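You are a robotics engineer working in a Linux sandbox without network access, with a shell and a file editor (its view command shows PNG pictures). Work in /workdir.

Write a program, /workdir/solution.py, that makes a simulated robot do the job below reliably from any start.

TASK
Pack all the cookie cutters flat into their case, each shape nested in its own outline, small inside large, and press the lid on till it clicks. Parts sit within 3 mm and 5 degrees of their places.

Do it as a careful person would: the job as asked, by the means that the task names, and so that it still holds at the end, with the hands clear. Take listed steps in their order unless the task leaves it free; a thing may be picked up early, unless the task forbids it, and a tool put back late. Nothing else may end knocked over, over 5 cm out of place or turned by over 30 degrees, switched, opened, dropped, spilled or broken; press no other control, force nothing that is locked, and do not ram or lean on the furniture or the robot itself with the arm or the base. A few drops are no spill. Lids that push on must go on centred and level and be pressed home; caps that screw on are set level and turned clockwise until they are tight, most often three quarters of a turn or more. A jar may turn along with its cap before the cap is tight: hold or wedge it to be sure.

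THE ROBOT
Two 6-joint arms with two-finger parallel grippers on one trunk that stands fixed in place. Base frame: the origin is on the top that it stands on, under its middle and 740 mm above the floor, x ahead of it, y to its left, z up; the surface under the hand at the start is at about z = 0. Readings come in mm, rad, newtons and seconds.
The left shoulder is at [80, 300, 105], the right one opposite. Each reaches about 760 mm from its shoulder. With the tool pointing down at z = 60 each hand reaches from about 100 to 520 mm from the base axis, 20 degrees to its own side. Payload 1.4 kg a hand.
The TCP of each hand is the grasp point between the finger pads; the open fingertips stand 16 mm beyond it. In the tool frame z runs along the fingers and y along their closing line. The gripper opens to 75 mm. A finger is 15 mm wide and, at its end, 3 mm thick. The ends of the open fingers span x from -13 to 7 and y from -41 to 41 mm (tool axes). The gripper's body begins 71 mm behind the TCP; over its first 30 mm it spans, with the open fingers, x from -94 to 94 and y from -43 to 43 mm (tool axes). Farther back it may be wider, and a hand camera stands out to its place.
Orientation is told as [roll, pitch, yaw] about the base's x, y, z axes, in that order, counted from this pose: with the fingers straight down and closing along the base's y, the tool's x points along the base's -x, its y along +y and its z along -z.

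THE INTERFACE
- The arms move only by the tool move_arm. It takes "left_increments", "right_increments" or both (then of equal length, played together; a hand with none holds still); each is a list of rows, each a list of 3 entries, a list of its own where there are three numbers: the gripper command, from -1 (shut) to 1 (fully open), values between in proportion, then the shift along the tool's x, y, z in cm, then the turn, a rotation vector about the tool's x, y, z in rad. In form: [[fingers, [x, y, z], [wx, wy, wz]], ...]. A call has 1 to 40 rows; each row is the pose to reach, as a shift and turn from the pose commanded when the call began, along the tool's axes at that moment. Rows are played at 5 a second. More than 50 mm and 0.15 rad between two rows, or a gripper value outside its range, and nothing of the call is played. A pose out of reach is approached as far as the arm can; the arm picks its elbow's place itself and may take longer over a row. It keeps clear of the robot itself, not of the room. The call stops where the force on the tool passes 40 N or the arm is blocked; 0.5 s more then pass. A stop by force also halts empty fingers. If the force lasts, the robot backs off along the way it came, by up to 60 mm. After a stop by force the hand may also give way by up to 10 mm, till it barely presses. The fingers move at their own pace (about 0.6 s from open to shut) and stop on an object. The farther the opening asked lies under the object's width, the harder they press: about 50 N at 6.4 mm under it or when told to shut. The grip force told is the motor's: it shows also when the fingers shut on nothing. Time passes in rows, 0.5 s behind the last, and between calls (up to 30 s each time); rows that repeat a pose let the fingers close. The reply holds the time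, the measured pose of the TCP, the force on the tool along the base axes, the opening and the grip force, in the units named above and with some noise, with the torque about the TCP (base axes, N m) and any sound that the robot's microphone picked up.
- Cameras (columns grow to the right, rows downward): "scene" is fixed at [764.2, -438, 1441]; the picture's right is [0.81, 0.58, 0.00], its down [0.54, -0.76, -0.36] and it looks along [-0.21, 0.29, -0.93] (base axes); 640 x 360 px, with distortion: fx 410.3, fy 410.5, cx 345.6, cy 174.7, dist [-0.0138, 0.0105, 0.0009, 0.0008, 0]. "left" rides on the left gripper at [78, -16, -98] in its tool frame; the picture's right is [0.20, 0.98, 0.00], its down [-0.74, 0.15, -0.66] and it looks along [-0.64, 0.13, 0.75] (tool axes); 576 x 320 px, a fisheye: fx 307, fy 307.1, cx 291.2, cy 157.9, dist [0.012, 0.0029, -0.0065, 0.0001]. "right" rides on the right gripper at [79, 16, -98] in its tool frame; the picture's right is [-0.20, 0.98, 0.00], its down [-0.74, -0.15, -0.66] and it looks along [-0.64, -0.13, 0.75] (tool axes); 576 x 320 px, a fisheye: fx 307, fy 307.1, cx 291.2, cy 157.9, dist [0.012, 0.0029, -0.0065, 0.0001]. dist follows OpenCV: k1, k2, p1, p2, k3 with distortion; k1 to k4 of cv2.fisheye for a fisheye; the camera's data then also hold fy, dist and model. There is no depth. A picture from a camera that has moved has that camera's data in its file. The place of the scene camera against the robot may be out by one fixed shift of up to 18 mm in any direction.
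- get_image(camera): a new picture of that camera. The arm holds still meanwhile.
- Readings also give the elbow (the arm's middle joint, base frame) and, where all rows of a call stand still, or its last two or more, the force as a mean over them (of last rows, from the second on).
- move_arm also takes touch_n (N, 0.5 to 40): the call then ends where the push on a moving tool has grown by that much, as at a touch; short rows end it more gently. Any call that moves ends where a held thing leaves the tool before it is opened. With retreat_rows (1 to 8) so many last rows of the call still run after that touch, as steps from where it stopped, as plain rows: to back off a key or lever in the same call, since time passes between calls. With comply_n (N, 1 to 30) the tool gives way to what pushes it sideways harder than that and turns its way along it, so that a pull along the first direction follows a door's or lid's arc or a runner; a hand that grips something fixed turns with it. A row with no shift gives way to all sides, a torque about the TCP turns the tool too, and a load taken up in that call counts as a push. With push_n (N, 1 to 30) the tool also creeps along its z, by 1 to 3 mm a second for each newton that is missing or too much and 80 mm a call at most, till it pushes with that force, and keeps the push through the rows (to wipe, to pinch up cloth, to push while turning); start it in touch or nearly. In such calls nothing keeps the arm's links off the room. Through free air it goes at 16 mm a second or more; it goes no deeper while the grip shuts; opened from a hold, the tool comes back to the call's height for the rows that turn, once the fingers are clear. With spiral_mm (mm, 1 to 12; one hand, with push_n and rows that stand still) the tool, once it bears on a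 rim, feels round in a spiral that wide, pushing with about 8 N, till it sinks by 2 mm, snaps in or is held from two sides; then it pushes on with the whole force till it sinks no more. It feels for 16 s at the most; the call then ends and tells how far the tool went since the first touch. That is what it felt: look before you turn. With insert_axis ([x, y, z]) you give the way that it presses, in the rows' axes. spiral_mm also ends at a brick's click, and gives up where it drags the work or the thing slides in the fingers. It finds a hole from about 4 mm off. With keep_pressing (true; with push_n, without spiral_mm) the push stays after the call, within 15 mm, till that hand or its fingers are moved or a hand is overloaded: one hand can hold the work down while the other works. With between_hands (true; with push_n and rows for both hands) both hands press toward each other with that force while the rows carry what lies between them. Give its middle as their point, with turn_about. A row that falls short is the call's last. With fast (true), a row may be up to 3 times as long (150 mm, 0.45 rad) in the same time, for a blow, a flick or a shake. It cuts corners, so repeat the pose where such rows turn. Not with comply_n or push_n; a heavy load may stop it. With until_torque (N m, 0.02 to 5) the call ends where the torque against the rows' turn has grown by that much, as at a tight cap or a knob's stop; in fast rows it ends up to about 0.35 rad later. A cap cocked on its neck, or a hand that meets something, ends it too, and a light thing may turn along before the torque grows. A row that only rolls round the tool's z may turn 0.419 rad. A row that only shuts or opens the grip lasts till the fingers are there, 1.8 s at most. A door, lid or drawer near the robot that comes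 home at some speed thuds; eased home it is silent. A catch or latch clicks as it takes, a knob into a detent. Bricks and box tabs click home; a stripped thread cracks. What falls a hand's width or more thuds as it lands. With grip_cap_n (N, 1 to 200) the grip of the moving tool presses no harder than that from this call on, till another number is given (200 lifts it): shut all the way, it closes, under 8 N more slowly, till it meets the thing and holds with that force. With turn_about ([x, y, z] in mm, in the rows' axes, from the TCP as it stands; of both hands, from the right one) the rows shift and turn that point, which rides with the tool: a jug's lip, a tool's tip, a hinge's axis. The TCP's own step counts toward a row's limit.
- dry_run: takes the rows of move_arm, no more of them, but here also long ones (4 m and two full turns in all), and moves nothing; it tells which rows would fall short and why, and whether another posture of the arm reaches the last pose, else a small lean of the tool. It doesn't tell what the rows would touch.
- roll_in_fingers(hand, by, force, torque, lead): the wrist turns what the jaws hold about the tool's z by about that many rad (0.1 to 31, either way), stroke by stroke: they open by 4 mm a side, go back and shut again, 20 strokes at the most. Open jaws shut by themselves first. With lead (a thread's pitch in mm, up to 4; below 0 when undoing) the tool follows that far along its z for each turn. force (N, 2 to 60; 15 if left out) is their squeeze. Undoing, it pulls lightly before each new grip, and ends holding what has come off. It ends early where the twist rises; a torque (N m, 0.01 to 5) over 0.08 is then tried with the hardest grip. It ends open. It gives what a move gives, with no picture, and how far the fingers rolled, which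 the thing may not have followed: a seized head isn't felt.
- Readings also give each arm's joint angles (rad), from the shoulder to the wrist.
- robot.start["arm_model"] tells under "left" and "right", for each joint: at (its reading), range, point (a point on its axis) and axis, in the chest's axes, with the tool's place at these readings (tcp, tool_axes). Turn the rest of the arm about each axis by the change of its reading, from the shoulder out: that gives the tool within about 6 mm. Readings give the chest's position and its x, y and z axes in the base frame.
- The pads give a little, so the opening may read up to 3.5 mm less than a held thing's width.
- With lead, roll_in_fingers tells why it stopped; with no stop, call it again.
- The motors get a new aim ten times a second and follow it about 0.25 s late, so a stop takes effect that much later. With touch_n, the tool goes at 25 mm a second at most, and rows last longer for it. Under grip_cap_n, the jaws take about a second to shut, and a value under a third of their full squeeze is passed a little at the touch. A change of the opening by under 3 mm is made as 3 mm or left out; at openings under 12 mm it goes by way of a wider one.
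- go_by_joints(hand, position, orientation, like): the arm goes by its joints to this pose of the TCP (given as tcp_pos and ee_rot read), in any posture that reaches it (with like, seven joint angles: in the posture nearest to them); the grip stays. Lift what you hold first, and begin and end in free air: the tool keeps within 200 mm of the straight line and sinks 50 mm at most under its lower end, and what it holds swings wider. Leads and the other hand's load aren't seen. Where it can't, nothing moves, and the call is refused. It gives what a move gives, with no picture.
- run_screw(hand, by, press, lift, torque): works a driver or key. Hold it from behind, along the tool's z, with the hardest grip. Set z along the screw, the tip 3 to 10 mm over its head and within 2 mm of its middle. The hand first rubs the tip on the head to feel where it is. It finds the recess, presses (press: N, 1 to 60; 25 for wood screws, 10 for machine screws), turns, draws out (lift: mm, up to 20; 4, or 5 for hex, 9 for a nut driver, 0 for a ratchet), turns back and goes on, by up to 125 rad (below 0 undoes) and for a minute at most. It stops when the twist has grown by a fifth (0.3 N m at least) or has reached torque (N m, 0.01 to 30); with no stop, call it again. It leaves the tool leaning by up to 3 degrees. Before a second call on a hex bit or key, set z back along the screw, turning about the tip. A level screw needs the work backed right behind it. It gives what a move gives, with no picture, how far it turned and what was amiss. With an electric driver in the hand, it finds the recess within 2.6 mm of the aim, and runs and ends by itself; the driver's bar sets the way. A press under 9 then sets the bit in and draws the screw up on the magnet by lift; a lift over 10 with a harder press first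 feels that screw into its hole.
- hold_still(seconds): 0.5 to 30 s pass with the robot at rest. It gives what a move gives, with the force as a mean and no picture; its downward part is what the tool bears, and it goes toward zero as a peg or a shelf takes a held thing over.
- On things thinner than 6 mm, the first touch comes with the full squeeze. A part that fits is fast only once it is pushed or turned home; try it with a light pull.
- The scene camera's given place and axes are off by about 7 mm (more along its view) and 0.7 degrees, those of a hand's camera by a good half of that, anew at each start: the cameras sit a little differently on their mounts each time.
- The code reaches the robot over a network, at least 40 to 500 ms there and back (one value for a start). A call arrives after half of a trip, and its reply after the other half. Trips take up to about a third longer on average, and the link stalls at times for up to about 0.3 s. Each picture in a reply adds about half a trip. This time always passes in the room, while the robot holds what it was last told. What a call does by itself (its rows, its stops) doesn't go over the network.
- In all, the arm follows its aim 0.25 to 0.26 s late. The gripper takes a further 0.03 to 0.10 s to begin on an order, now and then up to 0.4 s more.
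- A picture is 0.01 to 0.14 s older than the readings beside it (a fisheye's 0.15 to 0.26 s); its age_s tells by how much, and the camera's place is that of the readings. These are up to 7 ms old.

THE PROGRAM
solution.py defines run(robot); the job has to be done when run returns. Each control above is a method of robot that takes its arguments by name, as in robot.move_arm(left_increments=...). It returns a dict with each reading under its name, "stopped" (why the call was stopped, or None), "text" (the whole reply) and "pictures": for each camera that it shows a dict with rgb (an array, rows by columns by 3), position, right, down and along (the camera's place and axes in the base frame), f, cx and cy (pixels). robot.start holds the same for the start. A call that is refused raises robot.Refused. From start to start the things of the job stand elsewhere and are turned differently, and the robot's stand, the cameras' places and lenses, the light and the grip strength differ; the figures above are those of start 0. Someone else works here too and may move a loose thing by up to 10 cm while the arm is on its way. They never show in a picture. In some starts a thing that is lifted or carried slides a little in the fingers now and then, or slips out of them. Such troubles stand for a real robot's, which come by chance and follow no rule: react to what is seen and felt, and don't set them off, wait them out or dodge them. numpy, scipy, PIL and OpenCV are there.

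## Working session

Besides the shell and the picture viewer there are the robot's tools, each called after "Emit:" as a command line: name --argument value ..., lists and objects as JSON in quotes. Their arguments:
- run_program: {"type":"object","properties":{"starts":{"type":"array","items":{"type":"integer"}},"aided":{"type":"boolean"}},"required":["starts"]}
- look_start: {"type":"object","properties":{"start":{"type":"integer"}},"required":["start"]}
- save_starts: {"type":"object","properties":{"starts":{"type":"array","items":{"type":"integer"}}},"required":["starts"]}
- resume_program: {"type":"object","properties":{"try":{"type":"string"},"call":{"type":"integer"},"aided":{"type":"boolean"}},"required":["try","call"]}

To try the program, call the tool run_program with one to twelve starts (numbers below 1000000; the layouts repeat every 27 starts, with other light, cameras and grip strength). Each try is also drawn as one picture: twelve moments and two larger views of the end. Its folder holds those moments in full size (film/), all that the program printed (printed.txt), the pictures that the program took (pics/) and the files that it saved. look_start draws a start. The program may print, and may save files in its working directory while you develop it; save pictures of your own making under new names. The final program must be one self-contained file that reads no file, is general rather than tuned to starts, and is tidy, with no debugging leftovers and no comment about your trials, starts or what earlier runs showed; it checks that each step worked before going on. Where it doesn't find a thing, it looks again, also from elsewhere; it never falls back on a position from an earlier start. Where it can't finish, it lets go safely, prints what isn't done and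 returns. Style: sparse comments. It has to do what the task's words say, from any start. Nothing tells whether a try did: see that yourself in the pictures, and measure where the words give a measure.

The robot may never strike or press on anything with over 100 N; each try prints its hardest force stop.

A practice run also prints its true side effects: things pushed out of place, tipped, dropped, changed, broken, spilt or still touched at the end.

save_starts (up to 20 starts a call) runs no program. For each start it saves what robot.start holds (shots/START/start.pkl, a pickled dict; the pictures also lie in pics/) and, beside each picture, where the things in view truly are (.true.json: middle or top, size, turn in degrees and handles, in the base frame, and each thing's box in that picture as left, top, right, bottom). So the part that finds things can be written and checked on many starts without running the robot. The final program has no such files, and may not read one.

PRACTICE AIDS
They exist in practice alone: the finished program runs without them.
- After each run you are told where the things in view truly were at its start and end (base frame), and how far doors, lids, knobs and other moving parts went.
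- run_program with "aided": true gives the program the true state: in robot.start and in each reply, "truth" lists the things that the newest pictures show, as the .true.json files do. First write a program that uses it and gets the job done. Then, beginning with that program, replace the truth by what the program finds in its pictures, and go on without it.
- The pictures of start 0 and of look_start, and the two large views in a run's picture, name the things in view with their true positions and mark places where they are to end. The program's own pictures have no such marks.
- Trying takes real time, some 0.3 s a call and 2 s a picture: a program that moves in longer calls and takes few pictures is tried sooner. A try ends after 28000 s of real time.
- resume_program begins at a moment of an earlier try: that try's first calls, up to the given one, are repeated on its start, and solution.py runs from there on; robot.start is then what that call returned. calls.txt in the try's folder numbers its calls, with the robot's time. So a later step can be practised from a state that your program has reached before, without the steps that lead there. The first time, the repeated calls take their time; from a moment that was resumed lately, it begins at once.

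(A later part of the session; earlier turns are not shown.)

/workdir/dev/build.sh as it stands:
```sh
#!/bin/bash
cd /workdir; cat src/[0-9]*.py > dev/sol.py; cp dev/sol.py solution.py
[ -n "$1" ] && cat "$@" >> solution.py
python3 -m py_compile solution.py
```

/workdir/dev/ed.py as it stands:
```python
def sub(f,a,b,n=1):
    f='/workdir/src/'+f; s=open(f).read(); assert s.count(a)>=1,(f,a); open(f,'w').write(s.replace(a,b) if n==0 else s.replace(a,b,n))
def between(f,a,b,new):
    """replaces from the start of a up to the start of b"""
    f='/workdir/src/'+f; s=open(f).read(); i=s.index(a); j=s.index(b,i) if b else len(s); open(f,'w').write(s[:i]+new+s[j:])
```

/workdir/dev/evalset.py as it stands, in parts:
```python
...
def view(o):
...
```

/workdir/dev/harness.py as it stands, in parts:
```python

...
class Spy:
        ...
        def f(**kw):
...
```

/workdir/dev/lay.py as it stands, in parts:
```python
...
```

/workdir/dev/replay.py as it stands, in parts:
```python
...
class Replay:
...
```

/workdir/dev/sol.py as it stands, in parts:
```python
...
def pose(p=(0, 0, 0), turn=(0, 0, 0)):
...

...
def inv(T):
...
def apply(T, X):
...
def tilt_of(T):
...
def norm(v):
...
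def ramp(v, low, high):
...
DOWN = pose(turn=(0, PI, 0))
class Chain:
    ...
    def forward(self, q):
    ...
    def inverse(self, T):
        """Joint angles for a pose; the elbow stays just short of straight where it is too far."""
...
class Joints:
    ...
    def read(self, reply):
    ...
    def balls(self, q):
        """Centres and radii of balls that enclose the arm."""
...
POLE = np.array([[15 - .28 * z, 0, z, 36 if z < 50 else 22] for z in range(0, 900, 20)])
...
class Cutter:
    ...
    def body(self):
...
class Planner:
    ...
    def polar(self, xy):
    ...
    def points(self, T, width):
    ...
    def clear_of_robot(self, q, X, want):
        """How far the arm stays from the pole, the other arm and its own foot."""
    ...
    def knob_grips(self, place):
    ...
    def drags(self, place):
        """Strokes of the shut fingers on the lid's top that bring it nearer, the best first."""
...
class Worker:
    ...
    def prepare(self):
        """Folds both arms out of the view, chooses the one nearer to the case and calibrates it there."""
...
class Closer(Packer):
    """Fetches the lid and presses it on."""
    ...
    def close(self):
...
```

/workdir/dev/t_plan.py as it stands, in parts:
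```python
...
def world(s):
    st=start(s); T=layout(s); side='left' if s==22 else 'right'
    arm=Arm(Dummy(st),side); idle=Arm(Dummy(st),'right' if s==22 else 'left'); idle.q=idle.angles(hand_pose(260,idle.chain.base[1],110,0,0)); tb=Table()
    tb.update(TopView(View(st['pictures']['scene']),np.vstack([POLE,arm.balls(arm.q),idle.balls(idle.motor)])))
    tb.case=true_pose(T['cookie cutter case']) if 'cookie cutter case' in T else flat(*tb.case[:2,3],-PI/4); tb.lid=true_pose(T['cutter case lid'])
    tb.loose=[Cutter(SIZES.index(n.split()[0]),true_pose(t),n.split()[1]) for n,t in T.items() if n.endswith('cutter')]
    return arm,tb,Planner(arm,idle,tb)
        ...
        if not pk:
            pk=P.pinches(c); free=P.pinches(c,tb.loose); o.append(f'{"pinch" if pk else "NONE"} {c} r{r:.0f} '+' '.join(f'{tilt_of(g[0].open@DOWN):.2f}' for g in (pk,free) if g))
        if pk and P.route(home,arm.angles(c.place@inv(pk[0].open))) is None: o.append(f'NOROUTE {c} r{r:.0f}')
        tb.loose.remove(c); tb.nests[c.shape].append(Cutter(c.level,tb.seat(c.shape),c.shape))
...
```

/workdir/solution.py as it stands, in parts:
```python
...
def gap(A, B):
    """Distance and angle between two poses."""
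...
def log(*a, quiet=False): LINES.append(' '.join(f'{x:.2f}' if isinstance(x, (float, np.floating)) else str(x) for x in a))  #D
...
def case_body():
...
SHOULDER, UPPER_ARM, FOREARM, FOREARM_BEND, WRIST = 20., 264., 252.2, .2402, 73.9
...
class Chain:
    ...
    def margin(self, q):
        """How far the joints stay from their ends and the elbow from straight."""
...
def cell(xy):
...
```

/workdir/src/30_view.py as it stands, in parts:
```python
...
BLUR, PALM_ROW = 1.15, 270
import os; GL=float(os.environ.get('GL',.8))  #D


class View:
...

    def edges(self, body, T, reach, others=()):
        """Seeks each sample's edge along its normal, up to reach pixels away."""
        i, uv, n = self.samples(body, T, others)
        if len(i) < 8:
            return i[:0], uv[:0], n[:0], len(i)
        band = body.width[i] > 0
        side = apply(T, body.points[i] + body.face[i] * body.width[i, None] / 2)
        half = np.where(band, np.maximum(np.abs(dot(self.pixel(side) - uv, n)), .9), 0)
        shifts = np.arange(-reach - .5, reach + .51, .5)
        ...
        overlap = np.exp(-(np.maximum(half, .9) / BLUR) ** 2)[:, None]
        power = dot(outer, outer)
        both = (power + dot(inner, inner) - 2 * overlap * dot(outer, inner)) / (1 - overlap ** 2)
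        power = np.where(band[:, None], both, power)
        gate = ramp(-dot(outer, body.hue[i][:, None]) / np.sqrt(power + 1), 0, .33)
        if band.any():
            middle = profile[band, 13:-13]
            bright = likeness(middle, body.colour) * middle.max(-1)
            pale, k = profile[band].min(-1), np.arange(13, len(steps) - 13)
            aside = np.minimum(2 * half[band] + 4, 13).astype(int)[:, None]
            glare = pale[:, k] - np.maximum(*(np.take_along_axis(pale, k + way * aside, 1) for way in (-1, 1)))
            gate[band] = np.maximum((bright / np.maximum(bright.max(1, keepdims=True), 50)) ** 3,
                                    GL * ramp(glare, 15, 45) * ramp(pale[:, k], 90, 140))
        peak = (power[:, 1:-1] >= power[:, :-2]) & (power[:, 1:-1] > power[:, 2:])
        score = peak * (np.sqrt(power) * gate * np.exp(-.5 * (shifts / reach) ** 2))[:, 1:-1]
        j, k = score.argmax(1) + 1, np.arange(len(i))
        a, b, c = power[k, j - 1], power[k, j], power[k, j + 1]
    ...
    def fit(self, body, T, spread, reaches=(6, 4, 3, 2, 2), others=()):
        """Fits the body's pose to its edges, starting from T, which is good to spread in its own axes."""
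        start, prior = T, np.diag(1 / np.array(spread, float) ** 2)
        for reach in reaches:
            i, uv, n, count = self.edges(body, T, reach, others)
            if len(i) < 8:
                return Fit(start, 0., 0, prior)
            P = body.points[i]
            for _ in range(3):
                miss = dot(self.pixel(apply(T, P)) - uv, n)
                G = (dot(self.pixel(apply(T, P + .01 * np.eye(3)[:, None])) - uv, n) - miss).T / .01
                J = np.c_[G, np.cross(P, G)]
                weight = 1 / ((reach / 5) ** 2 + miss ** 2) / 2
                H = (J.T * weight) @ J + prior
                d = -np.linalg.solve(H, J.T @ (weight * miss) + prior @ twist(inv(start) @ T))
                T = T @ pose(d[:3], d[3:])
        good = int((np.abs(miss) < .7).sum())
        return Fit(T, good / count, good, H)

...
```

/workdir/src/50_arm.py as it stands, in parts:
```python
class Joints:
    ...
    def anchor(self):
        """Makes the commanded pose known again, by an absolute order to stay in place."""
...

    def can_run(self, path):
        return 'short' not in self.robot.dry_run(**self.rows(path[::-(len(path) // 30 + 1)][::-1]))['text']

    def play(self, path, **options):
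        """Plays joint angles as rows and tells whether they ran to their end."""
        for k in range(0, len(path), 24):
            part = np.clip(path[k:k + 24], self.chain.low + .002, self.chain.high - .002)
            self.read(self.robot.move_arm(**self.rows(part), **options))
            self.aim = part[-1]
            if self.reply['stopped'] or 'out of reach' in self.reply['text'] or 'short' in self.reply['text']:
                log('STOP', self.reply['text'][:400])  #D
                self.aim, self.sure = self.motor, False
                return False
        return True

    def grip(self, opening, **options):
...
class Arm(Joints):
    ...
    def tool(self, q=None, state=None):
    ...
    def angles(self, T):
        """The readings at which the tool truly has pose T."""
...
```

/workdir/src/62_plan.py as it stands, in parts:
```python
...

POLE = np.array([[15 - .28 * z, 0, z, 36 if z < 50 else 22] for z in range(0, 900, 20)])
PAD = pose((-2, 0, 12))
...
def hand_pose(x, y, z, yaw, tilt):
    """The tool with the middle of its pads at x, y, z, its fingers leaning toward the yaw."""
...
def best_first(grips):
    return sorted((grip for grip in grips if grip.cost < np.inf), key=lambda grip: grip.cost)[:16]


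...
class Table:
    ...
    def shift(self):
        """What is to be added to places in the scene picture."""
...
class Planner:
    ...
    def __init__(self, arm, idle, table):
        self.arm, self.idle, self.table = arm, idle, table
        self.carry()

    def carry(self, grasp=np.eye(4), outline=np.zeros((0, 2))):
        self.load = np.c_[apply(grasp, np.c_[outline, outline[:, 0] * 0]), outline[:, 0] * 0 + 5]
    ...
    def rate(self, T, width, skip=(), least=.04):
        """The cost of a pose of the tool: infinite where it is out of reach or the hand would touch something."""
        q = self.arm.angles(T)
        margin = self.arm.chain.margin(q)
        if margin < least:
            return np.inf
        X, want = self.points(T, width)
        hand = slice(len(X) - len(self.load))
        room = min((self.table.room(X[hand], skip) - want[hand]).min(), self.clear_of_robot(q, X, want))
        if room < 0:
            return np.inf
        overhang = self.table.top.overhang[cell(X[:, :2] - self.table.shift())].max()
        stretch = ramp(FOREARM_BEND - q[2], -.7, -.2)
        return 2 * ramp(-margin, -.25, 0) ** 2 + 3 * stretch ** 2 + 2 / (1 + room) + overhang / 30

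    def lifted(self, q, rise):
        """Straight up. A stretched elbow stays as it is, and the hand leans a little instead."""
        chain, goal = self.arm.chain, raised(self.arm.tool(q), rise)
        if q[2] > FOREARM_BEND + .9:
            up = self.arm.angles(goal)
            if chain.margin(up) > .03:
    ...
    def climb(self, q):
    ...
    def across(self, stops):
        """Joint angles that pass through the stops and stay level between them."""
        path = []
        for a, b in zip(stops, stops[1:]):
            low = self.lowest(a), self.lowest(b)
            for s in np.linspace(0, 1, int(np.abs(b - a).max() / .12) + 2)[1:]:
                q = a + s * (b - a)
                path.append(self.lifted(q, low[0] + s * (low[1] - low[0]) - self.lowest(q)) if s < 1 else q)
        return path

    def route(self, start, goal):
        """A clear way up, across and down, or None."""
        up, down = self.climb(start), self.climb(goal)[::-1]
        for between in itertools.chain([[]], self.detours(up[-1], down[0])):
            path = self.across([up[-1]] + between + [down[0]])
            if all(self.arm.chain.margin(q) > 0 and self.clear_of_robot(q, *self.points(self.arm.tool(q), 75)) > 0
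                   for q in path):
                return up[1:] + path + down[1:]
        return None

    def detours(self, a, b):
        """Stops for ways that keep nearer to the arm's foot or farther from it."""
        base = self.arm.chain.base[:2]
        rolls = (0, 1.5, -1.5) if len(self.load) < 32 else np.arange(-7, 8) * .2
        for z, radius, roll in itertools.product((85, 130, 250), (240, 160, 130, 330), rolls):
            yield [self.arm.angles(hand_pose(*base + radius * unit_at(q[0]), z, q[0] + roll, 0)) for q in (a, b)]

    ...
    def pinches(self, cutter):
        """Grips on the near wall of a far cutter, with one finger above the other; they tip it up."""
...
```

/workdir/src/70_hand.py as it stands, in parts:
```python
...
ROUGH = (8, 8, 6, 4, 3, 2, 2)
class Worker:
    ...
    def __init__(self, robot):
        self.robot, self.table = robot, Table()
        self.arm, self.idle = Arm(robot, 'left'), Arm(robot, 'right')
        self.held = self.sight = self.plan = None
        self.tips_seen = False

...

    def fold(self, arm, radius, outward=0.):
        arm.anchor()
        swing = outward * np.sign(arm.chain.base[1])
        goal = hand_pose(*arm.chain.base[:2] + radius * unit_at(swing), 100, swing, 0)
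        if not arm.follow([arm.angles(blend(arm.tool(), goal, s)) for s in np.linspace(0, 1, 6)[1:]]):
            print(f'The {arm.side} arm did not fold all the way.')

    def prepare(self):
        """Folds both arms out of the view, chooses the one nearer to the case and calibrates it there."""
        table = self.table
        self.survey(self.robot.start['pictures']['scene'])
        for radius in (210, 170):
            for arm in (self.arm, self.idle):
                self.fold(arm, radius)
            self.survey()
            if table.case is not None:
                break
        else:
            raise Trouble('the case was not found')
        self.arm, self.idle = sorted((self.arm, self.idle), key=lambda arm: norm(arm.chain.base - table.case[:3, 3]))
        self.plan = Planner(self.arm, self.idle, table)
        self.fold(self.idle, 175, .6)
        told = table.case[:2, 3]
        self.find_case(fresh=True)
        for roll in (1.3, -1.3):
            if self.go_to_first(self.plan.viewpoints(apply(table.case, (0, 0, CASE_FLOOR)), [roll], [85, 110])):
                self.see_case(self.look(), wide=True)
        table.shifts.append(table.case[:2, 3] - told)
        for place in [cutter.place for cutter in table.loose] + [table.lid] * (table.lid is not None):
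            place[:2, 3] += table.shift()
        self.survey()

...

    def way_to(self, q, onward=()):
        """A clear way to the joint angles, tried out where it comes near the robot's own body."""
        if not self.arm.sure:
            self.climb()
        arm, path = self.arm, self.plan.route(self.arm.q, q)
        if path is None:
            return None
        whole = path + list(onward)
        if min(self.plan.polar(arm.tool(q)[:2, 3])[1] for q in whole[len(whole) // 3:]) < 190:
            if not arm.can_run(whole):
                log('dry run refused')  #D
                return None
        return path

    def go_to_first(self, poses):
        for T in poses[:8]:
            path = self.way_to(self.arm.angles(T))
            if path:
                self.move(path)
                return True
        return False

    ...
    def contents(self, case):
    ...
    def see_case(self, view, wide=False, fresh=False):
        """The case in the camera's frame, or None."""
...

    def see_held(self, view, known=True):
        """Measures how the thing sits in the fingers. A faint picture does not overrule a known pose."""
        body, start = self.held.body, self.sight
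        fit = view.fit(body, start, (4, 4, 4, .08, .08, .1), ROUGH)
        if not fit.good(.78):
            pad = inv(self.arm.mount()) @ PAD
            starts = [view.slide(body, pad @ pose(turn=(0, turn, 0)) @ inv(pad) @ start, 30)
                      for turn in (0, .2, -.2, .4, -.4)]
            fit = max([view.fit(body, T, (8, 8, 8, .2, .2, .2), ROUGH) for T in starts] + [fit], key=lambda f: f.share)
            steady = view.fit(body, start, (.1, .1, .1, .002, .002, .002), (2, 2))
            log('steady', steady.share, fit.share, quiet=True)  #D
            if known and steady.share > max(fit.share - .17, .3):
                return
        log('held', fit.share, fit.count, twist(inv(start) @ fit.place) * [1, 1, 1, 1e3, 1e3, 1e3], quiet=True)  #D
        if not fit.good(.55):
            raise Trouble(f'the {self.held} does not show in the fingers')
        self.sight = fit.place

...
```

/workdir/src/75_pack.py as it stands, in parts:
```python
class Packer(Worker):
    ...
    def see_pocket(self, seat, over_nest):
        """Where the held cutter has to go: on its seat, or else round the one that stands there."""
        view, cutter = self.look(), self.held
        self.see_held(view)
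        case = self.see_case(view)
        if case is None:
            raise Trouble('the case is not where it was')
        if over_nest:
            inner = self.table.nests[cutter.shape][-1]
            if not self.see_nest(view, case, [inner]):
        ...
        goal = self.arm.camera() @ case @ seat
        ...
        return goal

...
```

View /tmp/a.png

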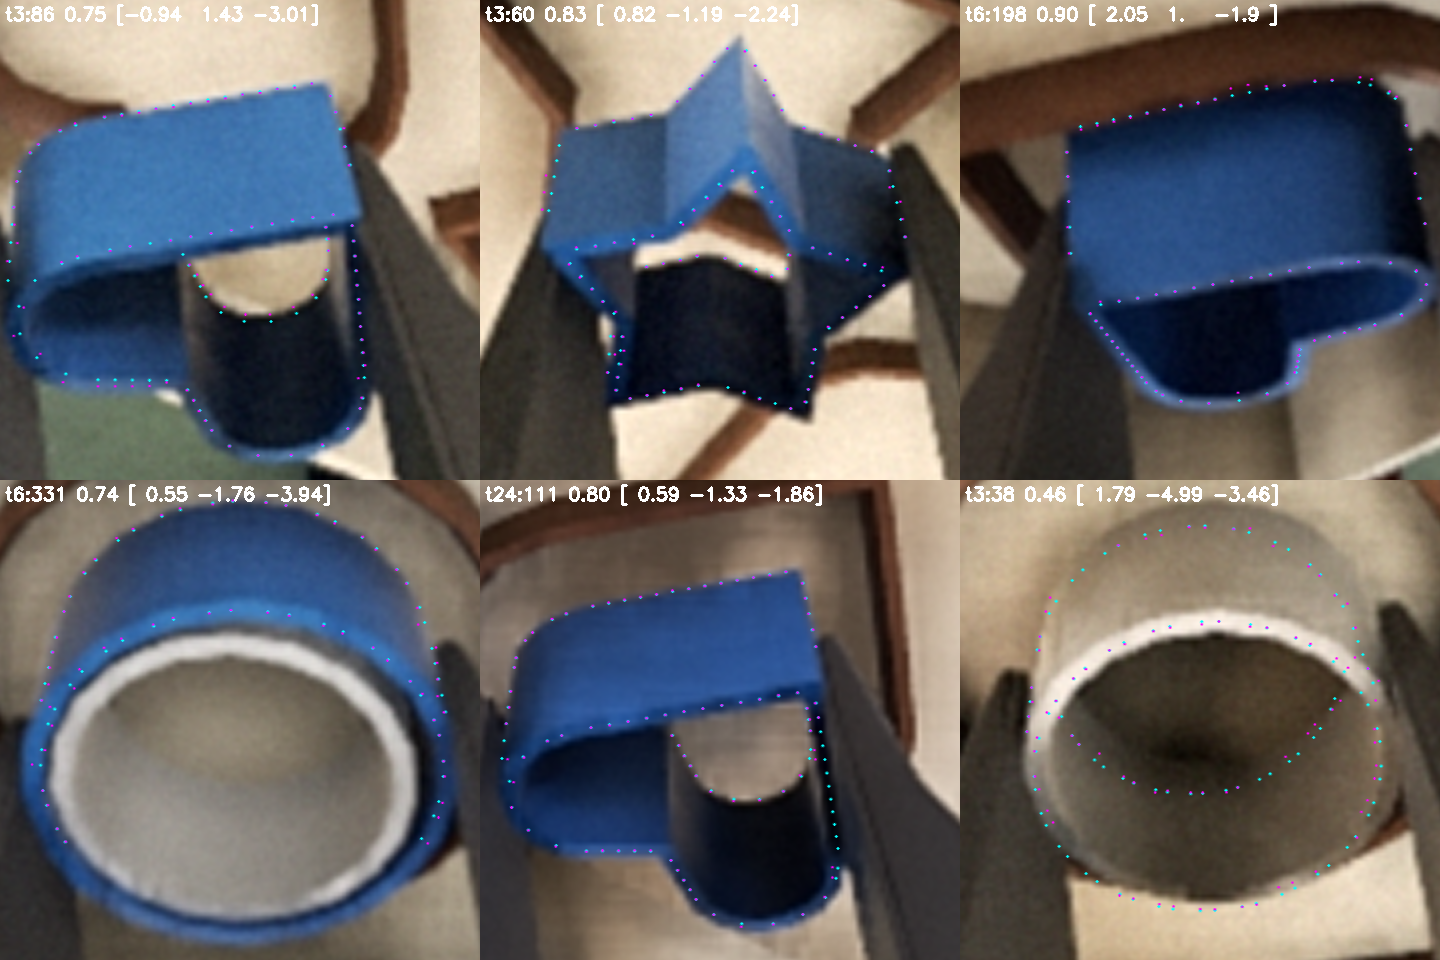

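```bash
cd /workdir/dev && python3 - <<'E'
from ed import *
sub('30_view.py',"import os; GL=float(os.environ.get('GL',.8))  #D\n","")
between('30_view.py',"            pale, k = profile","        peak = ","""            gate[band] = (bright / np.maximum(bright.max(1, keepdims=True), 50)) ** 3
            if glossy:
                pale, k = profile[band].min(-1), np.arange(13, len(steps) - 13)
                aside = np.minimum(2 * half[band] + 4, 13).astype(int)[:, None]
                glare = pale[:, k] - np.maximum(*(np.take_along_axis(pale, k + way * aside, 1) for way in (-1, 1)))
                gate[band] = np.maximum(gate[band], .8 * ramp(glare, 15, 45) * ramp(pale[:, k], 90, 140))
""")
sub('30_view.py',"def edges(self, body, T, reach, others=()):","def edges(self, body, T, reach, others=(), glossy=False):")
sub('30_view.py','''        """Fits the body's pose to its edges, starting from T, which is good to spread in its own axes."""
        start, prior''','''        """Fits the body's pose to its edges, starting from T, which is good to spread in its own axes."""
        fit = self.fit_edges(body, T, spread, reaches, others, False)
        if fit.share < .85 and body.width.any():
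            glossy = self.fit_edges(body, T, spread, reaches, others, True)
            return glossy if glossy.share > fit.share + .04 else fit
        return fit

    def fit_edges(self, body, T, spread, reaches, others, glossy):
        start, prior''')
sub('30_view.py',"self.edges(body, T, reach, others)\n            if len(i) < 8:","self.edges(body, T, reach, others, glossy)\n            if len(i) < 8:")
E
./build.sh; python3 evalset.py | tail -1 &
python3 - <<'E'
from t_plan import *
from replay import Replay
import re
def parts(P,arm,q):
    X,want=P.points(arm.chain.forward(q),75); B=np.vstack([np.c_[X,want][want>4],arm.balls(q).reshape(7,7,4)[:,2:4].reshape(-1,4)])
    D=norm(B[:,None,:3]-POLE[:,:3])-B[:,3:]-POLE[:,3]; i,j=np.unravel_index(D.argmin(),D.shape)
    Dv=norm(B[:,:2])-B[:,3]; k=Dv.argmin()
    return f'pole {D.min():.0f} at tool {apply(inv(arm.chain.forward(q)),B[i,:3]).round()} z{B[i,2]:.0f}; axis {Dv.min():.0f} z{B[k,2]:.0f} all {P.clear_of_robot(q,X,want):.0f}'
for s,run,ns in((22,'013_start22',(89,90)),(24,'013_start24',(681,))):
    arm,tb,P=world(s); R=Replay(run)
    for n in ns:
        if R.L[n-1]['call']!='move_arm': continue
        arm.read(R.L[n-1]['r']); print(s,n,parts(P,arm,arm.motor))
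for s,run in((24,'013_start24'),(3,'013_start3'),(6,'013_start6'),(22,'013_start22')):
    arm,tb,P=world(s); R=Replay(run); best=[]
    for n,e in enumerate(R.L):
        if e['call']=='move_arm' and 'meet' not in e['r']['text']:
            arm.read(e['r']); t=parts(P,arm,arm.motor); best.append((float(t.split()[1]),n,t))
    print(s,'ok',sorted(best)[0][1:])
R=Replay('013_start24'); arm,tb,P=world(24)
last=[e for e in R.L[:132] if e['call']=='move_arm'][-1]; arm.read(last['r']); T0=arm.chain.forward(arm.motor)
for n in (133,134,135,136):
    rows=R.L[n-1]['kw']['right_increments']; k=int(re.search(r'row (\d+)',R.L[n-1]['r']['text']).group(1))
    for kk in(k-2,k-1): print(n,kk+1,parts(P,arm,arm.chain.inverse(T0@pose(np.array(rows[kk][1])*10,rows[kk][2]))))
E
wait
```

```text
22 90 pole 13 at tool [-94.  43. -71.] z129; axis 19 z129 all 13
24 681 pole -1 at tool [ -94.  -43. -101.] z202; axis 42 z165 all -1
24 ok (496, 'pole 49 at tool [  86.   18. -107.] z135; axis 53 z135 all 49')
3 ok (187, 'pole 33 at tool [  8.  54. -38.] z64; axis 61 z90 all 33')
6 ok (259, 'pole 26 at tool [ 10. -62. -64.] z64; axis 14 z284 all 26')
22 ok (87, 'pole 18 at tool [-94.  43. -71.] z140; axis 20 z140 all 18')
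133 8 pole 202 at tool [ 107.  199. -270.] z352; axis 193 z352 all 38
133 9 pole 198 at tool [  84.  215. -271.] z351; axis 189 z351 all 37
134 15 pole 175 at tool [ -60.  249. -274.] z342; axis 168 z342 all 26
134 16 pole 184 at tool [ -59.  241. -312.] z346; axis 177 z346 all 9
135 8 pole 215 at tool [ 104. -202. -268.] z351; axis 201 z351 all 36
135 9 pole 213 at tool [  79. -218. -267.] z350; axis 199 z350 all 35
136 8 pole 218 at tool [ 107. -200. -270.] z352; axis 204 z352 all 38
136 9 pole 216 at tool [  83. -216. -270.] z351; axis 202 z351 all 37
mean share 0.8591878422047592 err>2.2 16 291
```

```bash
cd /workdir/dev && python3 - <<'E'
from ed import *
sub('62_plan.py',"36 if z < 50 else 22]","42 if z < 50 else 31]")
sub('62_plan.py',"key=lambda grip: grip.cost)[:16]","key=lambda grip: grip.cost)[:30]")
sub('62_plan.py',"""        self.arm, self.idle, self.table = arm, idle, table
        self.carry()
""","""        self.arm, self.idle, self.table = arm, idle, table
        self.shunned = []
        self.carry()
""")
sub('62_plan.py',"""        overhang = self.table.top.overhang[cell(X[:, :2] - self.table.shift())].max()
        stretch = ramp(FOREARM_BEND - q[2], -.7, -.2)
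        return 2 * ramp(-margin, -.25, 0) ** 2 + 3 * stretch ** 2 + 2 / (1 + room) + overhang / 30
""","""        stretch = ramp(FOREARM_BEND - q[2], -.7, -.2)
        failures = sum(norm(T[:3, 3] - S[:3, 3]) < 25 and gap(T, S)[1] < .35 for S in self.shunned)
        return 2 * ramp(-margin, -.25, 0) ** 2 + 3 * stretch ** 2 + 2 / (1 + room) + self.overhang(X) / 20 + 2 * failures

    def overhang(self, X):
        \"\"\"How far points stand out beyond the table's edge, where there may be a wall.\"\"\"
        return self.table.top.overhang[cell(X[:, :2] - self.table.shift())].max()
""")
between('62_plan.py',"    def route(self","    def detours",'''    def routes(self, start, goal):
        """Clear ways up, across and down; those that keep over the table come first."""
        up, down, spare = self.climb(start), self.climb(goal)[::-1], []
        allowed = 10 + max(self.overhang(self.points(self.arm.tool(q), 75)[0]) for q in (start, goal))
        for between in itertools.chain([[]], self.detours(up[-1], down[0])):
            path, overhang = self.across([up[-1]] + between + [down[0]]), 0
            for q in path:
                X, want = self.points(self.arm.tool(q), 75)
                overhang = max(overhang, self.overhang(X))
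                if self.arm.chain.margin(q) < 0 or self.clear_of_robot(q, X, want) < 0:
                    break
            else:
                if overhang < allowed:
                    yield up[1:] + path + down[1:]
                else:
                    spare.append((overhang, up[1:] + path + down[1:]))
        yield from (path for _, path in sorted(spare, key=lambda way: way[0]))

''')
sub('62_plan.py',"int(np.abs(b - a).max() / .12) + 2","int(np.abs(b - a).max() / .1) + 2")
between('50_arm.py',"    def can_run","    def play",'''    def objection(self, path):
        """What the robot has against a path: None, or 'way', or 'end' if its last pose is at fault."""
        text = self.robot.dry_run(**self.rows(path[::-(len(path) // 38 + 1)][::-1]))['text']
        log('dry', text[:200], quiet=True) if 'short' in text else 0  #D
        return None if 'short' not in text else 'end' if 'no clear posture' in text else 'way'

''')
between('70_hand.py',"    def way_to","    def go_to_first",'''    def way_to(self, q, onward=()):
        """A clear way to the joint angles that the robot has agreed to, or None."""
        if not self.arm.sure:
            self.climb()
        self.goal = self.arm.tool(([q] + list(onward))[-1])
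        for path in itertools.islice(self.plan.routes(self.arm.q, q), 12):
            objection = self.arm.objection(path + list(onward))
            if objection != 'way':
                return None if objection else path
        return None

''')
sub('70_hand.py',"self.held = self.sight = self.plan = None","self.held = self.sight = self.plan = self.goal = None")
sub('70_hand.py',"for T in poses[:8]:","for T in poses[:16]:")
between('70_hand.py',"    def fold","        if not arm.follow",'''    def fold(self, arm, radius):
        arm.anchor()
        goal = hand_pose(*arm.chain.base[:2] + (radius, 0), 100, 0, 0)
''')
sub('70_hand.py',"self.fold(self.idle, 175, .6)","self.fold(self.idle, 175)")
sub('50_arm.py',"log('STOP', self.reply['text'][:400])","log('STOP', self.reply['text'].split('_elbow')[-1].replace('\\n', ' ')[:400])")
sub('70_hand.py',"""        body, start = self.held.body, self.sight
        fit = view.fit(body, start, (4, 4, 4, .08, .08, .1), ROUGH)
""","""        body, start = self.held.body, self.sight
        others = [] if case is None else self.contents(case) + [(case_body(), case)]
        fit = view.fit(body, start, (4, 4, 4, .08, .08, .1), ROUGH, others)
""")
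sub('70_hand.py',"def see_held(self, view, known=True):","def see_held(self, view, case=None, known=True):")
sub('70_hand.py',"(8, 8, 8, .2, .2, .2), ROUGH) for T in starts] + [fit], key=lambda f: f.share)","(8, 8, 8, .2, .2, .2), ROUGH, others) for T in starts] + [fit],\n                      key=lambda f: f.share * (f.count > 30))")
sub('70_hand.py',"(.1, .1, .1, .002, .002, .002), (2, 2))\n            log('steady'","(.1, .1, .1, .002, .002, .002), (2, 2), others)\n            log('steady'")
sub('75_pack.py',"""        self.see_held(view)
        case = self.see_case(view)
        if case is None:
""","""        case = self.see_case(view)
        self.see_held(view, case)
        if case is None:
""")
s=open('t_plan.py').read().replace("P.route(home,arm.angles(c.place@inv(pk[0].open))) is None","not any(next(P.routes(home,arm.angles(c.place@inv(g.open))),None) for g in pk[:5])").replace("hand_pose(260,","hand_pose(235,").replace("; free=P.pinches(c,tb.loose)","").replace("(pk,free)","(pk,)")
open('t_plan.py','w').write(s)
E
cat m2.py; ./build.sh harness.py m2.py 2>&1 | tail -1; ./build.sh dev/harness.py dev/m2.py; tail -8 ../solution.py
```

```text
LIMIT=120
def dev_main(robot):
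    P=Closer(robot)
    P.prepare(); P.table.loose=[]; P.table.update=lambda top,u=P.table.update:(u(top),P.table.loose.clear())
    P.fetch_lid()
cat: m2.py: No such file or directory
        print('calls',len(LOG),'real',round(time.time()-t))
        if True:
            pickle.dump((robot.start,LOG),open('log.pkl','wb')); open('log.txt','w').write('\n'.join(LINES))
LIMIT=120
def dev_main(robot):
    P=Closer(robot)
    P.prepare(); P.table.loose=[]; P.table.update=lambda top,u=P.table.update:(u(top),P.table.loose.clear())
    P.fetch_lid()
```

```bash
cd /workdir/dev && cat > m2.py <<'E'
LIMIT=150
def dev_main(robot):
    P=Closer(robot)
    P.prepare(); P.close()
E
./build.sh dev/harness.py dev/m2.py; python3 - <<'E'
from t_plan import *
o=[]
for s in range(27):
    arm,tb,P=world(s); g=P.knob_grips(tb.lid)
    o.append(f"{s}:r{P.polar(tb.lid[:2,3])[1]:.0f}"+(f"g{tilt_of(g[0].open@DOWN):.2f}" if g else f"d{len(P.drags(tb.lid))}"))
print(' '.join(o))
E
```

```text
0:r767d69 1:r537g0.42 2:r683d71 3:r768d62 4:r685d15 5:r693d144 6:r817d1 7:r728d85 8:r666d146 9:r736d0 10:r731d91 11:r732d69 12:r752d21 13:r651d0 14:r628d170 15:r211g0.00 16:r723d96 17:r699d166 18:r677d145 19:r676d141 20:r660d164 21:r671d66 22:r603g0.62 23:r696d84 24:r225g0.00 25:r705d128 26:r758d108
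```

Emit:
run_program --starts '[1,22,24,0,8]' --aided true

```text
start 1: the program ran to its end; ended at 136 s after 73 calls; force stops 0; side effects: none; picture: runs/014_start1/film.png
truly, at the start (base frame, mm): large star cutter middle [333.0, 143.0, 11.0], turned -175.0 degrees; medium star cutter middle [150.0, -246.0, 11.0], turned 8.0 degrees; small star cutter middle [125.0, -415.0, 11.0], turned -58.0 degrees; large heart cutter middle [268.0, -680.0, 11.0], turned 15.0 degrees; medium heart cutter middle [624.0, -148.0, 11.0], turned -97.0 degrees; small heart cutter middle [341.0, -460.0, 11.0], turned -67.0 degrees; large round cutter middle [188.0, -510.0, 11.0], turned -88.0 degrees; medium round cutter middle [461.0, -118.0, 11.0], turned -171.0 degrees; small round cutter middle [283.0, -583.0, 11.0], turned 151.0 degrees; tiny round cutter middle [118.0, -170.0, 11.0], turned 55.0 degrees; large square cutter middle [404.0, -645.0, 11.0], turned 8.0 degrees; medium square cutter middle [271.0, -39.0, 11.0], turned 57.0 degrees; small square cutter middle [399.0, 60.0, 11.0], turned 58.0 degrees; cutter case lid middle [590.0, -389.0, 21.0], turned 24.0 degrees; cookie cutter case middle [320.0, -300.0, 18.0], turned -90.0 degrees
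truly, at the end (base frame, mm): large star cutter middle [333.0, 143.0, 11.0], turned -175.0 degrees; medium star cutter middle [150.0, -246.0, 11.0], turned 8.0 degrees; small star cutter middle [125.0, -415.0, 11.0], turned -58.0 degrees; large heart cutter middle [268.0, -680.0, 11.0], turned 15.0 degrees; medium heart cutter middle [624.0, -148.0, 11.0], turned -97.0 degrees; small heart cutter middle [341.0, -460.0, 11.0], turned -67.0 degrees; large round cutter middle [188.0, -510.0, 11.0], turned -88.0 degrees; medium round cutter middle [461.0, -118.0, 11.0], turned -171.0 degrees; small round cutter middle [283.0, -583.0, 11.0], turned 151.0 degrees; tiny round cutter middle [118.0, -170.0, 11.0], turned 55.0 degrees; large square cutter middle [404.0, -645.0, 11.0], turned 8.0 degrees; medium square cutter middle [271.0, -39.0, 11.0], turned 57.0 degrees; small square cutter middle [399.0, 60.0, 11.0], turned 58.0 degrees; cutter case lid middle [319.0, -300.0, 49.0], turned 90.0 degrees
calls 73 real 190

start 22: the program ran to its end; ended at 219 s after 151 calls; force stops 0; side effects: cc lid is still touched; picture: runs/014_start22/film.png
truly, at the start (base frame, mm): large star cutter middle [447.0, 402.0, 11.0], turned -68.0 degrees; medium star cutter middle [810.0, 399.0, 11.0], turned -127.0 degrees; small star cutter middle [329.0, 562.0, 11.0], turned 144.0 degrees; large heart cutter middle [259.0, 48.0, 11.0], turned -115.0 degrees; medium heart cutter middle [294.0, 465.0, 11.0], turned -93.0 degrees; small heart cutter middle [140.0, 77.0, 11.0], turned 127.0 degrees; large round cutter middle [113.0, -78.0, 11.0], turned 87.0 degrees; medium round cutter middle [468.0, 70.0, 11.0], turned 104.0 degrees; small round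 cutter middle [227.0, 273.0, 11.0], turned 154.0 degrees; tiny round cutter middle [626.0, 355.0, 11.0], turned -177.0 degrees; large square cutter middle [188.0, 170.0, 11.0], turned -68.0 degrees; medium square cutter middle [605.0, 223.0, 11.0], turned 62.0 degrees; small square cutter middle [273.0, 367.0, 11.0], turned 180.0 degrees; cutter case lid middle [388.0, -206.0, 21.0], turned 71.0 degrees; cookie cutter case middle [368.0, 198.0, 18.0], turned -135.0 degrees
truly, at the end (base frame, mm): large star cutter middle [447.0, 402.0, 11.0], turned -68.0 degrees; medium star cutter middle [810.0, 399.0, 11.0], turned -127.0 degrees; small star cutter middle [329.0, 562.0, 11.0], turned 144.0 degrees; large heart cutter middle [259.0, 48.0, 11.0], turned -115.0 degrees; medium heart cutter middle [294.0, 465.0, 11.0], turned -93.0 degrees; small heart cutter middle [140.0, 77.0, 11.0], turned 127.0 degrees; large round cutter middle [113.0, -78.0, 11.0], turned 87.0 degrees; medium round cutter middle [468.0, 70.0, 11.0], turned 104.0 degrees; small round cutter middle [227.0, 273.0, 11.0], turned 154.0 degrees; tiny round cutter middle [626.0, 355.0, 11.0], turned -177.0 degrees; large square cutter middle [188.0, 170.0, 11.0], turned -68.0 degrees; medium square cutter middle [605.0, 223.0, 11.0], turned 62.0 degrees; small square cutter middle [273.0, 367.0, 11.0], turned 180.0 degrees; cutter case lid middle [329.0, -153.0, 44.0], turned 2.0 degrees; cookie cutter case middle [368.0, 198.0, 18.0], turned -135.0 degrees
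~~~~~~^^^^^^^^^^^^^^^^^^
  File "solution.py", line 1813, in f
    if len(LOG)>LIMIT: raise RuntimeError('call limit')
                       ^^^^^^^^^^^^^^^^^^^^^^^^^^^^^^^^
RuntimeError: call limit

calls 151 real 280

start 24: the program ran to its end; ended at 42 s after 22 calls; force stops 0; side effects: none; picture: runs/014_start24/film.png
truly, at the start (base frame, mm): large star cutter middle [621.0, -307.0, 11.0], turned -180.0 degrees; medium star cutter middle [135.0, -499.0, 11.0], turned 20.0 degrees; small star cutter middle [235.0, -124.0, 11.0], turned 144.0 degrees; large heart cutter middle [426.0, -193.0, 11.0], turned -104.0 degrees; medium heart cutter middle [525.0, -469.0, 11.0], turned 101.0 degrees; small heart cutter middle [344.0, 29.0, 11.0], turned -8.0 degrees; large round cutter middle [152.0, -48.0, 11.0], turned -153.0 degrees; medium round cutter middle [449.0, -357.0, 11.0], turned -75.0 degrees; small round cutter middle [33.0, -461.0, 11.0], turned -99.0 degrees; tiny round cutter middle [443.0, -564.0, 11.0], turned -22.0 degrees; large square cutter middle [332.0, -78.0, 11.0], turned -125.0 degrees; medium square cutter middle [419.0, -650.0, 11.0], turned 94.0 degrees; small square cutter middle [428.0, -482.0, 11.0], turned -41.0 degrees; cutter case lid middle [-115.0, -159.0, 21.0], turned 165.0 degrees; cookie cutter case middle [269.0, -297.0, 18.0], turned 135.0 degrees
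truly, at the end (base frame, mm): large star cutter middle [621.0, -307.0, 11.0], turned -180.0 degrees; medium star cutter middle [135.0, -499.0, 11.0], turned 20.0 degrees; small star cutter middle [235.0, -124.0, 11.0], turned 144.0 degrees; large heart cutter middle [426.0, -193.0, 11.0], turned -104.0 degrees; medium heart cutter middle [525.0, -469.0, 11.0], turned 101.0 degrees; small heart cutter middle [344.0, 29.0, 11.0], turned -8.0 degrees; large round cutter middle [152.0, -48.0, 11.0], turned -153.0 degrees; medium round cutter middle [449.0, -357.0, 11.0], turned -75.0 degrees; tiny round cutter middle [443.0, -564.0, 11.0], turned -22.0 degrees; large square cutter middle [332.0, -78.0, 11.0], turned -125.0 degrees; medium square cutter middle [419.0, -650.0, 11.0], turned 94.0 degrees; small square cutter middle [428.0, -482.0, 11.0], turned -41.0 degrees; cutter case lid middle [-185.0, -133.0, 21.0], turned 164.0 degrees; cookie cutter case middle [269.0, -297.0, 18.0], turned 135.0 degrees
^^^^^^^^^^^^^^^^^^^^^^^^^^^^^^^^^^^^^^^^^^^^^^^^^^^^^^^^^^
  File "solution.py", line 1727, in see_lid
    raise Trouble('the lid is not where it was')
<run_path>.Trouble: the lid is not where it was

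calls 22 real 50

start 0: the program ran to its end; ended at 54 s after 30 calls; force stops 0; side effects: none; picture: runs/014_start0/film.png
truly, at the start (base frame, mm): large star cutter middle [208.0, 167.0, 11.0], turned 174.0 degrees; medium star cutter middle [325.0, -356.0, 11.0], turned -27.0 degrees; small star cutter middle [585.0, -144.0, 11.0], turned -52.0 degrees; large heart cutter middle [501.0, -429.0, 11.0], turned -73.0 degrees; medium heart cutter middle [331.0, -25.0, 11.0], turned 37.0 degrees; small heart cutter middle [649.0, -197.0, 11.0], turned -175.0 degrees; large round cutter middle [610.0, -498.0, 11.0], turned -43.0 degrees; medium round cutter middle [231.0, -176.0, 11.0], turned -63.0 degrees; small round cutter middle [622.0, -373.0, 11.0], turned -83.0 degrees; tiny round cutter middle [184.0, -65.0, 11.0], turned -57.0 degrees; large square cutter middle [708.0, -286.0, 11.0], turned -104.0 degrees; medium square cutter middle [106.0, -161.0, 11.0], turned -46.0 degrees; small square cutter middle [299.0, -119.0, 11.0], turned 46.0 degrees; cutter case lid middle [805.0, -118.0, 21.0], turned 120.0 degrees; cookie cutter case middle [438.0, -198.0, 18.0], turned -45.0 degrees
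truly, at the end (base frame, mm): large star cutter middle [208.0, 167.0, 11.0], turned 174.0 degrees; medium star cutter middle [325.0, -356.0, 11.0], turned -27.0 degrees; small star cutter middle [585.0, -144.0, 11.0], turned -52.0 degrees; large heart cutter middle [501.0, -429.0, 11.0], turned -73.0 degrees; medium heart cutter middle [331.0, -25.0, 11.0], turned 37.0 degrees; small heart cutter middle [649.0, -197.0, 11.0], turned -175.0 degrees; large round cutter middle [610.0, -498.0, 11.0], turned -43.0 degrees; small round cutter middle [622.0, -373.0, 11.0], turned -83.0 degrees; tiny round cutter middle [184.0, -65.0, 11.0], turned -57.0 degrees; large square cutter middle [708.0, -286.0, 11.0], turned -104.0 degrees; medium square cutter middle [106.0, -161.0, 11.0], turned -46.0 degrees; cutter case lid middle [862.0, -126.0, 21.0], turned 120.0 degrees; cookie cutter case middle [438.0, -198.0, 18.0], turned -45.0 degrees
ine 1763, in fetch_lid
    self.draw_in(lid)
    ~~~~~~~~~~~~^^^^^
  File "solution.py", line 1744, in draw_in
    raise Trouble('the lid is out of reach')
<run_path>.Trouble: the lid is out of reach

calls 30 real 67

start 8: the program ran to its end; ended at 152 s after 93 calls; force stops 0; side effects: none; picture: runs/014_start8/film.png
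truly, at the start (base frame, mm): large star cutter middle [347.0, -1.0, 11.0], turned 52.0 degrees; medium star cutter middle [262.0, -32.0, 11.0], turned 135.0 degrees; small star cutter middle [286.0, 76.0, 11.0], turned -178.0 degrees; large heart cutter middle [297.0, -387.0, 11.0], turned 46.0 degrees; medium heart cutter middle [174.0, 128.0, 11.0], turned 104.0 degrees; small heart cutter middle [453.0, -341.0, 11.0], turned -124.0 degrees; large round cutter middle [628.0, -424.0, 11.0], turned 51.0 degrees; medium round cutter middle [182.0, -357.0, 11.0], turned 153.0 degrees; small round cutter middle [755.0, -249.0, 11.0], turned 61.0 degrees; tiny round cutter middle [175.0, -92.0, 11.0], turned 44.0 degrees; large square cutter middle [551.0, -383.0, 11.0], turned -62.0 degrees; medium square cutter middle [150.0, -161.0, 11.0], turned 102.0 degrees; small square cutter middle [228.0, 38.0, 11.0], turned -168.0 degrees; cutter case lid middle [681.0, -60.0, 21.0], turned -38.0 degrees; cookie cutter case middle [368.0, -198.0, 18.0], turned -45.0 degrees
truly, at the end (base frame, mm): large star cutter middle [347.0, -1.0, 11.0], turned 52.0 degrees; medium star cutter middle [262.0, -32.0, 11.0], turned 135.0 degrees; small star cutter middle [286.0, 76.0, 11.0], turned -178.0 degrees; large heart cutter middle [297.0, -387.0, 11.0], turned 46.0 degrees; medium heart cutter middle [174.0, 128.0, 11.0], turned 104.0 degrees; small heart cutter middle [453.0, -341.0, 11.0], turned -124.0 degrees; large round cutter middle [628.0, -424.0, 11.0], turned 51.0 degrees; medium round cutter middle [182.0, -357.0, 11.0], turned 153.0 degrees; small round cutter middle [755.0, -249.0, 11.0], turned 61.0 degrees; tiny round cutter middle [175.0, -92.0, 11.0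], turned 44.0 degrees; large square cutter middle [551.0, -383.0, 11.0], turned -62.0 degrees; medium square cutter middle [150.0, -161.0, 11.0], turned 102.0 degrees; small square cutter middle [228.0, 38.0, 11.0], turned -168.0 degrees; cutter case lid middle [374.0, -197.0, 54.0], turned -43.0 degrees; cookie cutter case middle [368.0, -198.0, 18.0], turned -45.0 degrees
calls 93 real 214
```

```bash
cd /workdir/runs && for s in 1 8 22 24 0; do echo == $s; grep -v '^nudge\|^follow\|^#\|^steady\|^survey\|^at grasp\|^tips\|^left_\|^right_\|^chest\|^ ' 014_start$s/log.txt | tail -n +4 | cut -c1-190 | sed 's/  */ /g' | tail -32; done
```

```text
== 1
lid 0.94 186 [ -6. 4.9 -7. 5.5 1.7 -41.1]
pick lid [ 602.4 -377.9 0. ] cost 2.16 q [-142.1 945.2 826.1 1008.8 49.3 -48.5]
lid 0.98 155 [ 1. 0.8 1.8 -0.8 -4.6 -0.6]
lid 0.96 155 [ 0.4 0. 0.5 1.5 -2.5 -1.9]
take lid 32.60 31.60
held 0.97 152 [-0.5 0.4 1.1 1.2 3.1 9.1]
aside [ 88.3 -749.2] 1
held 0.86 134 [ -0.9 -0.1 -1.4 3.2 2.6 -50.4]
put down [-3. 0.3 2.3 -1.4 10. 1. ]
lid 0.99 148 [ -1.1 0.8 3.1 -9.8 14.8 -10.4]
pick lid [ 85.7 -746.1 0. ] cost 0.73 q [-1597.2 821.2 1016.1 1352.9 55.5 1073.5]
lid 0.99 132 [-1.1 0.5 0.1 1.2 6.4 0.6]
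lid 0.98 125 [-0.1 -0.5 0.3 2.2 3.5 -0.3]
take lid 32.60 31.20
held 0.87 113 [ -0.1 0.2 0.1 2.7 2.3 -24.4]
held 0.86 113 [ 0. -0.2 -0.1 0.7 -0.3 -3.6]
case 0.28 98 [-1.4 -4.7 0.1 1.9 29.5 0.5]
held 0.90 118 [ 0.1 0.2 0.1 -0.9 0.7 2.4]
case 0.24 95 [ -0.7 -7.6 3.1 -36. 26.8 -4.8]
held 0.91 118 [-0. -0.1 -0.1 1. -0.9 0.1]
case 0.06 27 [ 1.9 -8.9 -5. 9.9 4.2 -29.9]
hover [-0.1 -0.1 0.1 9.1 -0.2 0.5]
held 0.96 125 [-0. -0. 0. 0.4 0.9 -0.8]
lowered [-0.3 -0.9 28.3 37.1 -2.6 -0.2]
held 0.93 123 [ 0.6 0.2 0.1 6.6 -18.6 -3.3]
pressed [ 3.5 -3.4 24.4 -30.5 -100.8 -6. ] time_s: 131.1
right joints allow a turn about the tool's z of: [1.047, -3.142]
the right tool went since the first touch: [0.5, 1.1, -3.3]
== 8
drag [533.6 -68.7 31.8] [461.8 -56.2 31.8] [ 546.2 821.3 1093.6 939.8 23.6 -1434.9]
pressed [532.4 -67.6 29.7] [ -0.4 48.1 39. 37.5 -27.4 17.2] [ 0. 38. 23.5 31. -27.4 7.5]
dragged [469.8 -57.9 30.1] [ 12.7 10.6 25.1 52.7 -37.8 18.1]
scene moves lid 0.81 [619.8 -62.1] [575.4 -45.8]
lid 0.94 172 [-5.5 17.4 0.7 -2.9 0.1 3.1]
pick lid [603.3 -54.5 0. ] cost 2.88 q [425. 944.2 887.7 700.3 -3.2 -23.2]
lid 0.98 159 [-1.1 -2.7 1.8 -4.4 -4.5 0.5]
lid 0.85 140 [ 0.2 0.7 0.3 -2.8 -1.8 -0. ]
take lid 32.60 31.40
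held 0.82 140 [-0.1 -0. 0. -4.5 4.8 0.1]
aside [ 412.7 -579.5] 1
held 0.82 141 [-0. -0.2 0.1 2.6 0.7 1.2]
put down [ 0.7 -0.6 0.3 1.2 3.7 -4.5]
lid 0.99 177 [-2. -1.6 -0.5 -9.6 6.4 -2.2]
pick lid [ 412.3 -580.7 0. ] cost 0.65 q [-757. 846.3 972.9 1330.8 0.7 1089.2]
lid 0.94 133 [-0.1 0.6 -0.4 -3.9 -2.9 3.8]
lid 0.89 122 [-0.2 0. -0.4 -1.4 0.7 0.4]
take lid 32.60 31.00
held 0.88 121 [ 0. 0.1 1.7 2. 4.8 -16.6]
held 0.91 126 [-0. -0.3 -0. 1.9 -1.3 -0.3]
case 0.32 106 [ -6.4 -3.2 3.1 6.4 20.1 -41.2]
held 0.93 128 [-0. 0. -0.1 -1.2 -0.1 0.5]
case 0.21 99 [ 2. -4.6 0. 17.3 31. -26.8]
held 0.92 127 [ 0.1 -0.1 -0.1 0.3 2.4 -1.3]
case 0.12 58 [ 5.2 -3. -5.6 7.3 -5.8 -38.1]
hover [ 0.1 -0.4 -1. -2.7 5.5 1.6]
held 0.88 122 [ 0. 0.1 -0. -0.8 0.4 -0.2]
lowered [ 0.4 -0.4 32.4 3.2 14.9 1.1]
held 0.91 126 [-0.4 0.8 0.3 20.4 6.7 1.4]
pressed [-0.1 -0. 29.6 14.5 41.9 2.3] time_s: 148.5
right joints allow a turn about the tool's z of: [0.698, -3.491]
the right tool went since the first touch: [0.5, 0.3, -2.6]
== 22
take lid 32.60 31.20
held 0.92 143 [ 0.6 -0.6 1. -7.2 -3.3 6.8]
aside [ 297.9 -162.5] 1
held 0.92 142 [-0.1 -0.2 -0.1 -0.2 -1.9 2. ]
put down [-2. 3.9 0.7 10. 7. 1.4]
lid 0.97 170 [-0.3 -0.5 1.5 -3.6 2.4 -3.2]
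pick lid [ 295.6 -158.6 0. ] cost 1.80 q [-1096.8 926.6 789.9 1001.3 -32.2 -33. ]
lid 0.97 150 [ 0.5 0.9 -0.5 1.9 -0.4 4.1]
lid 0.97 151 [ 0.2 0.1 -0.2 -0.2 0.1 -1.1]
take lid 32.60 31.20
held 0.92 145 [ -0.1 0.2 2.2 -5.5 7. -25.1]
aside [ 297.9 -162.5] 1
held 0.90 142 [-0.1 -0.1 -0. 0.1 -0.9 1.7]
put down [ 1.5 -2.1 0.4 -5.3 -1.5 1.3]
lid 0.98 204 [-2.1 0.1 0.1 0. -1.2 -1.4]
pick lid [ 297.1 -164.5 0. ] cost 2.00 q [-1099.2 790.3 1060.1 749.1 -32.6 -33. ]
lid 0.99 155 [ 2.1 1.7 -0. -0.7 -3.4 5.6]
lid 0.97 154 [-0.7 0.7 0.1 -1.4 -1.2 -3.3]
take lid 32.60 31.20
held 0.94 147 [ 0.7 -0.8 1.9 -10.6 -1.7 9.8]
aside [ 297.9 -162.5] 1
held 0.92 143 [-0. -0.1 -0. -0.7 -0.9 1.1]
put down [ 0.4 -1.1 5.8 -6.2 -2.4 0.3]
lid 0.98 173 [ 0.6 -2.5 -0.7 -0. 2.5 -8.5]
pick lid [ 299. -166.1 0. ] cost 2.00 q [-1096.2 802.8 1040.4 756.5 -32. -30. ]
lid 0.97 151 [-0. 1.7 2.6 -2.3 -4.6 5.4]
lid 0.93 147 [-0.9 0.7 -1.2 -0.6 1.8 -1.3]
take lid 32.60 31.20
held 0.95 147 [ 0.7 0.3 1.8 2.3 -8.4 0.5]
aside [ 297.9 -162.5] 1
Traceback (most recent call last):
RuntimeError: call limit
== 24
lid 0.45 79 [ 5.5 41.4 15.3 186.1 -44.6 -67.7]
Traceback (most recent call last):
<run_path>.Trouble: the lid is not where it was
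== 0
lid 0.97 219 [ 7.7 4. -4.1 2.4 6.6 -1.4]
drag [715.7 -84.5 26.4] [606.1 41.7 26.4] [ 396.1 1114.3 875.9 313.7 89.8 -1473.7]
pressed [715.5 -83.4 23.1] [ 0.8 62.6 34.3 104.9 -21.7 29.9] [ 0. 49.3 31.5 86.1 -23.5 19.7]
dragged [615.7 11.3 15.1] [ 37.7 18.2 18.5 86. -82.8 14.9]
scene moves lid 0.85 [ 816.9 -111.8] [726. -11.3]
lid 0.92 170 [ 60.6 -39.9 -1.7 1. -5.6 -4.6]
Traceback (most recent call last):
<run_path>.Trouble: the lid is out of reach
```

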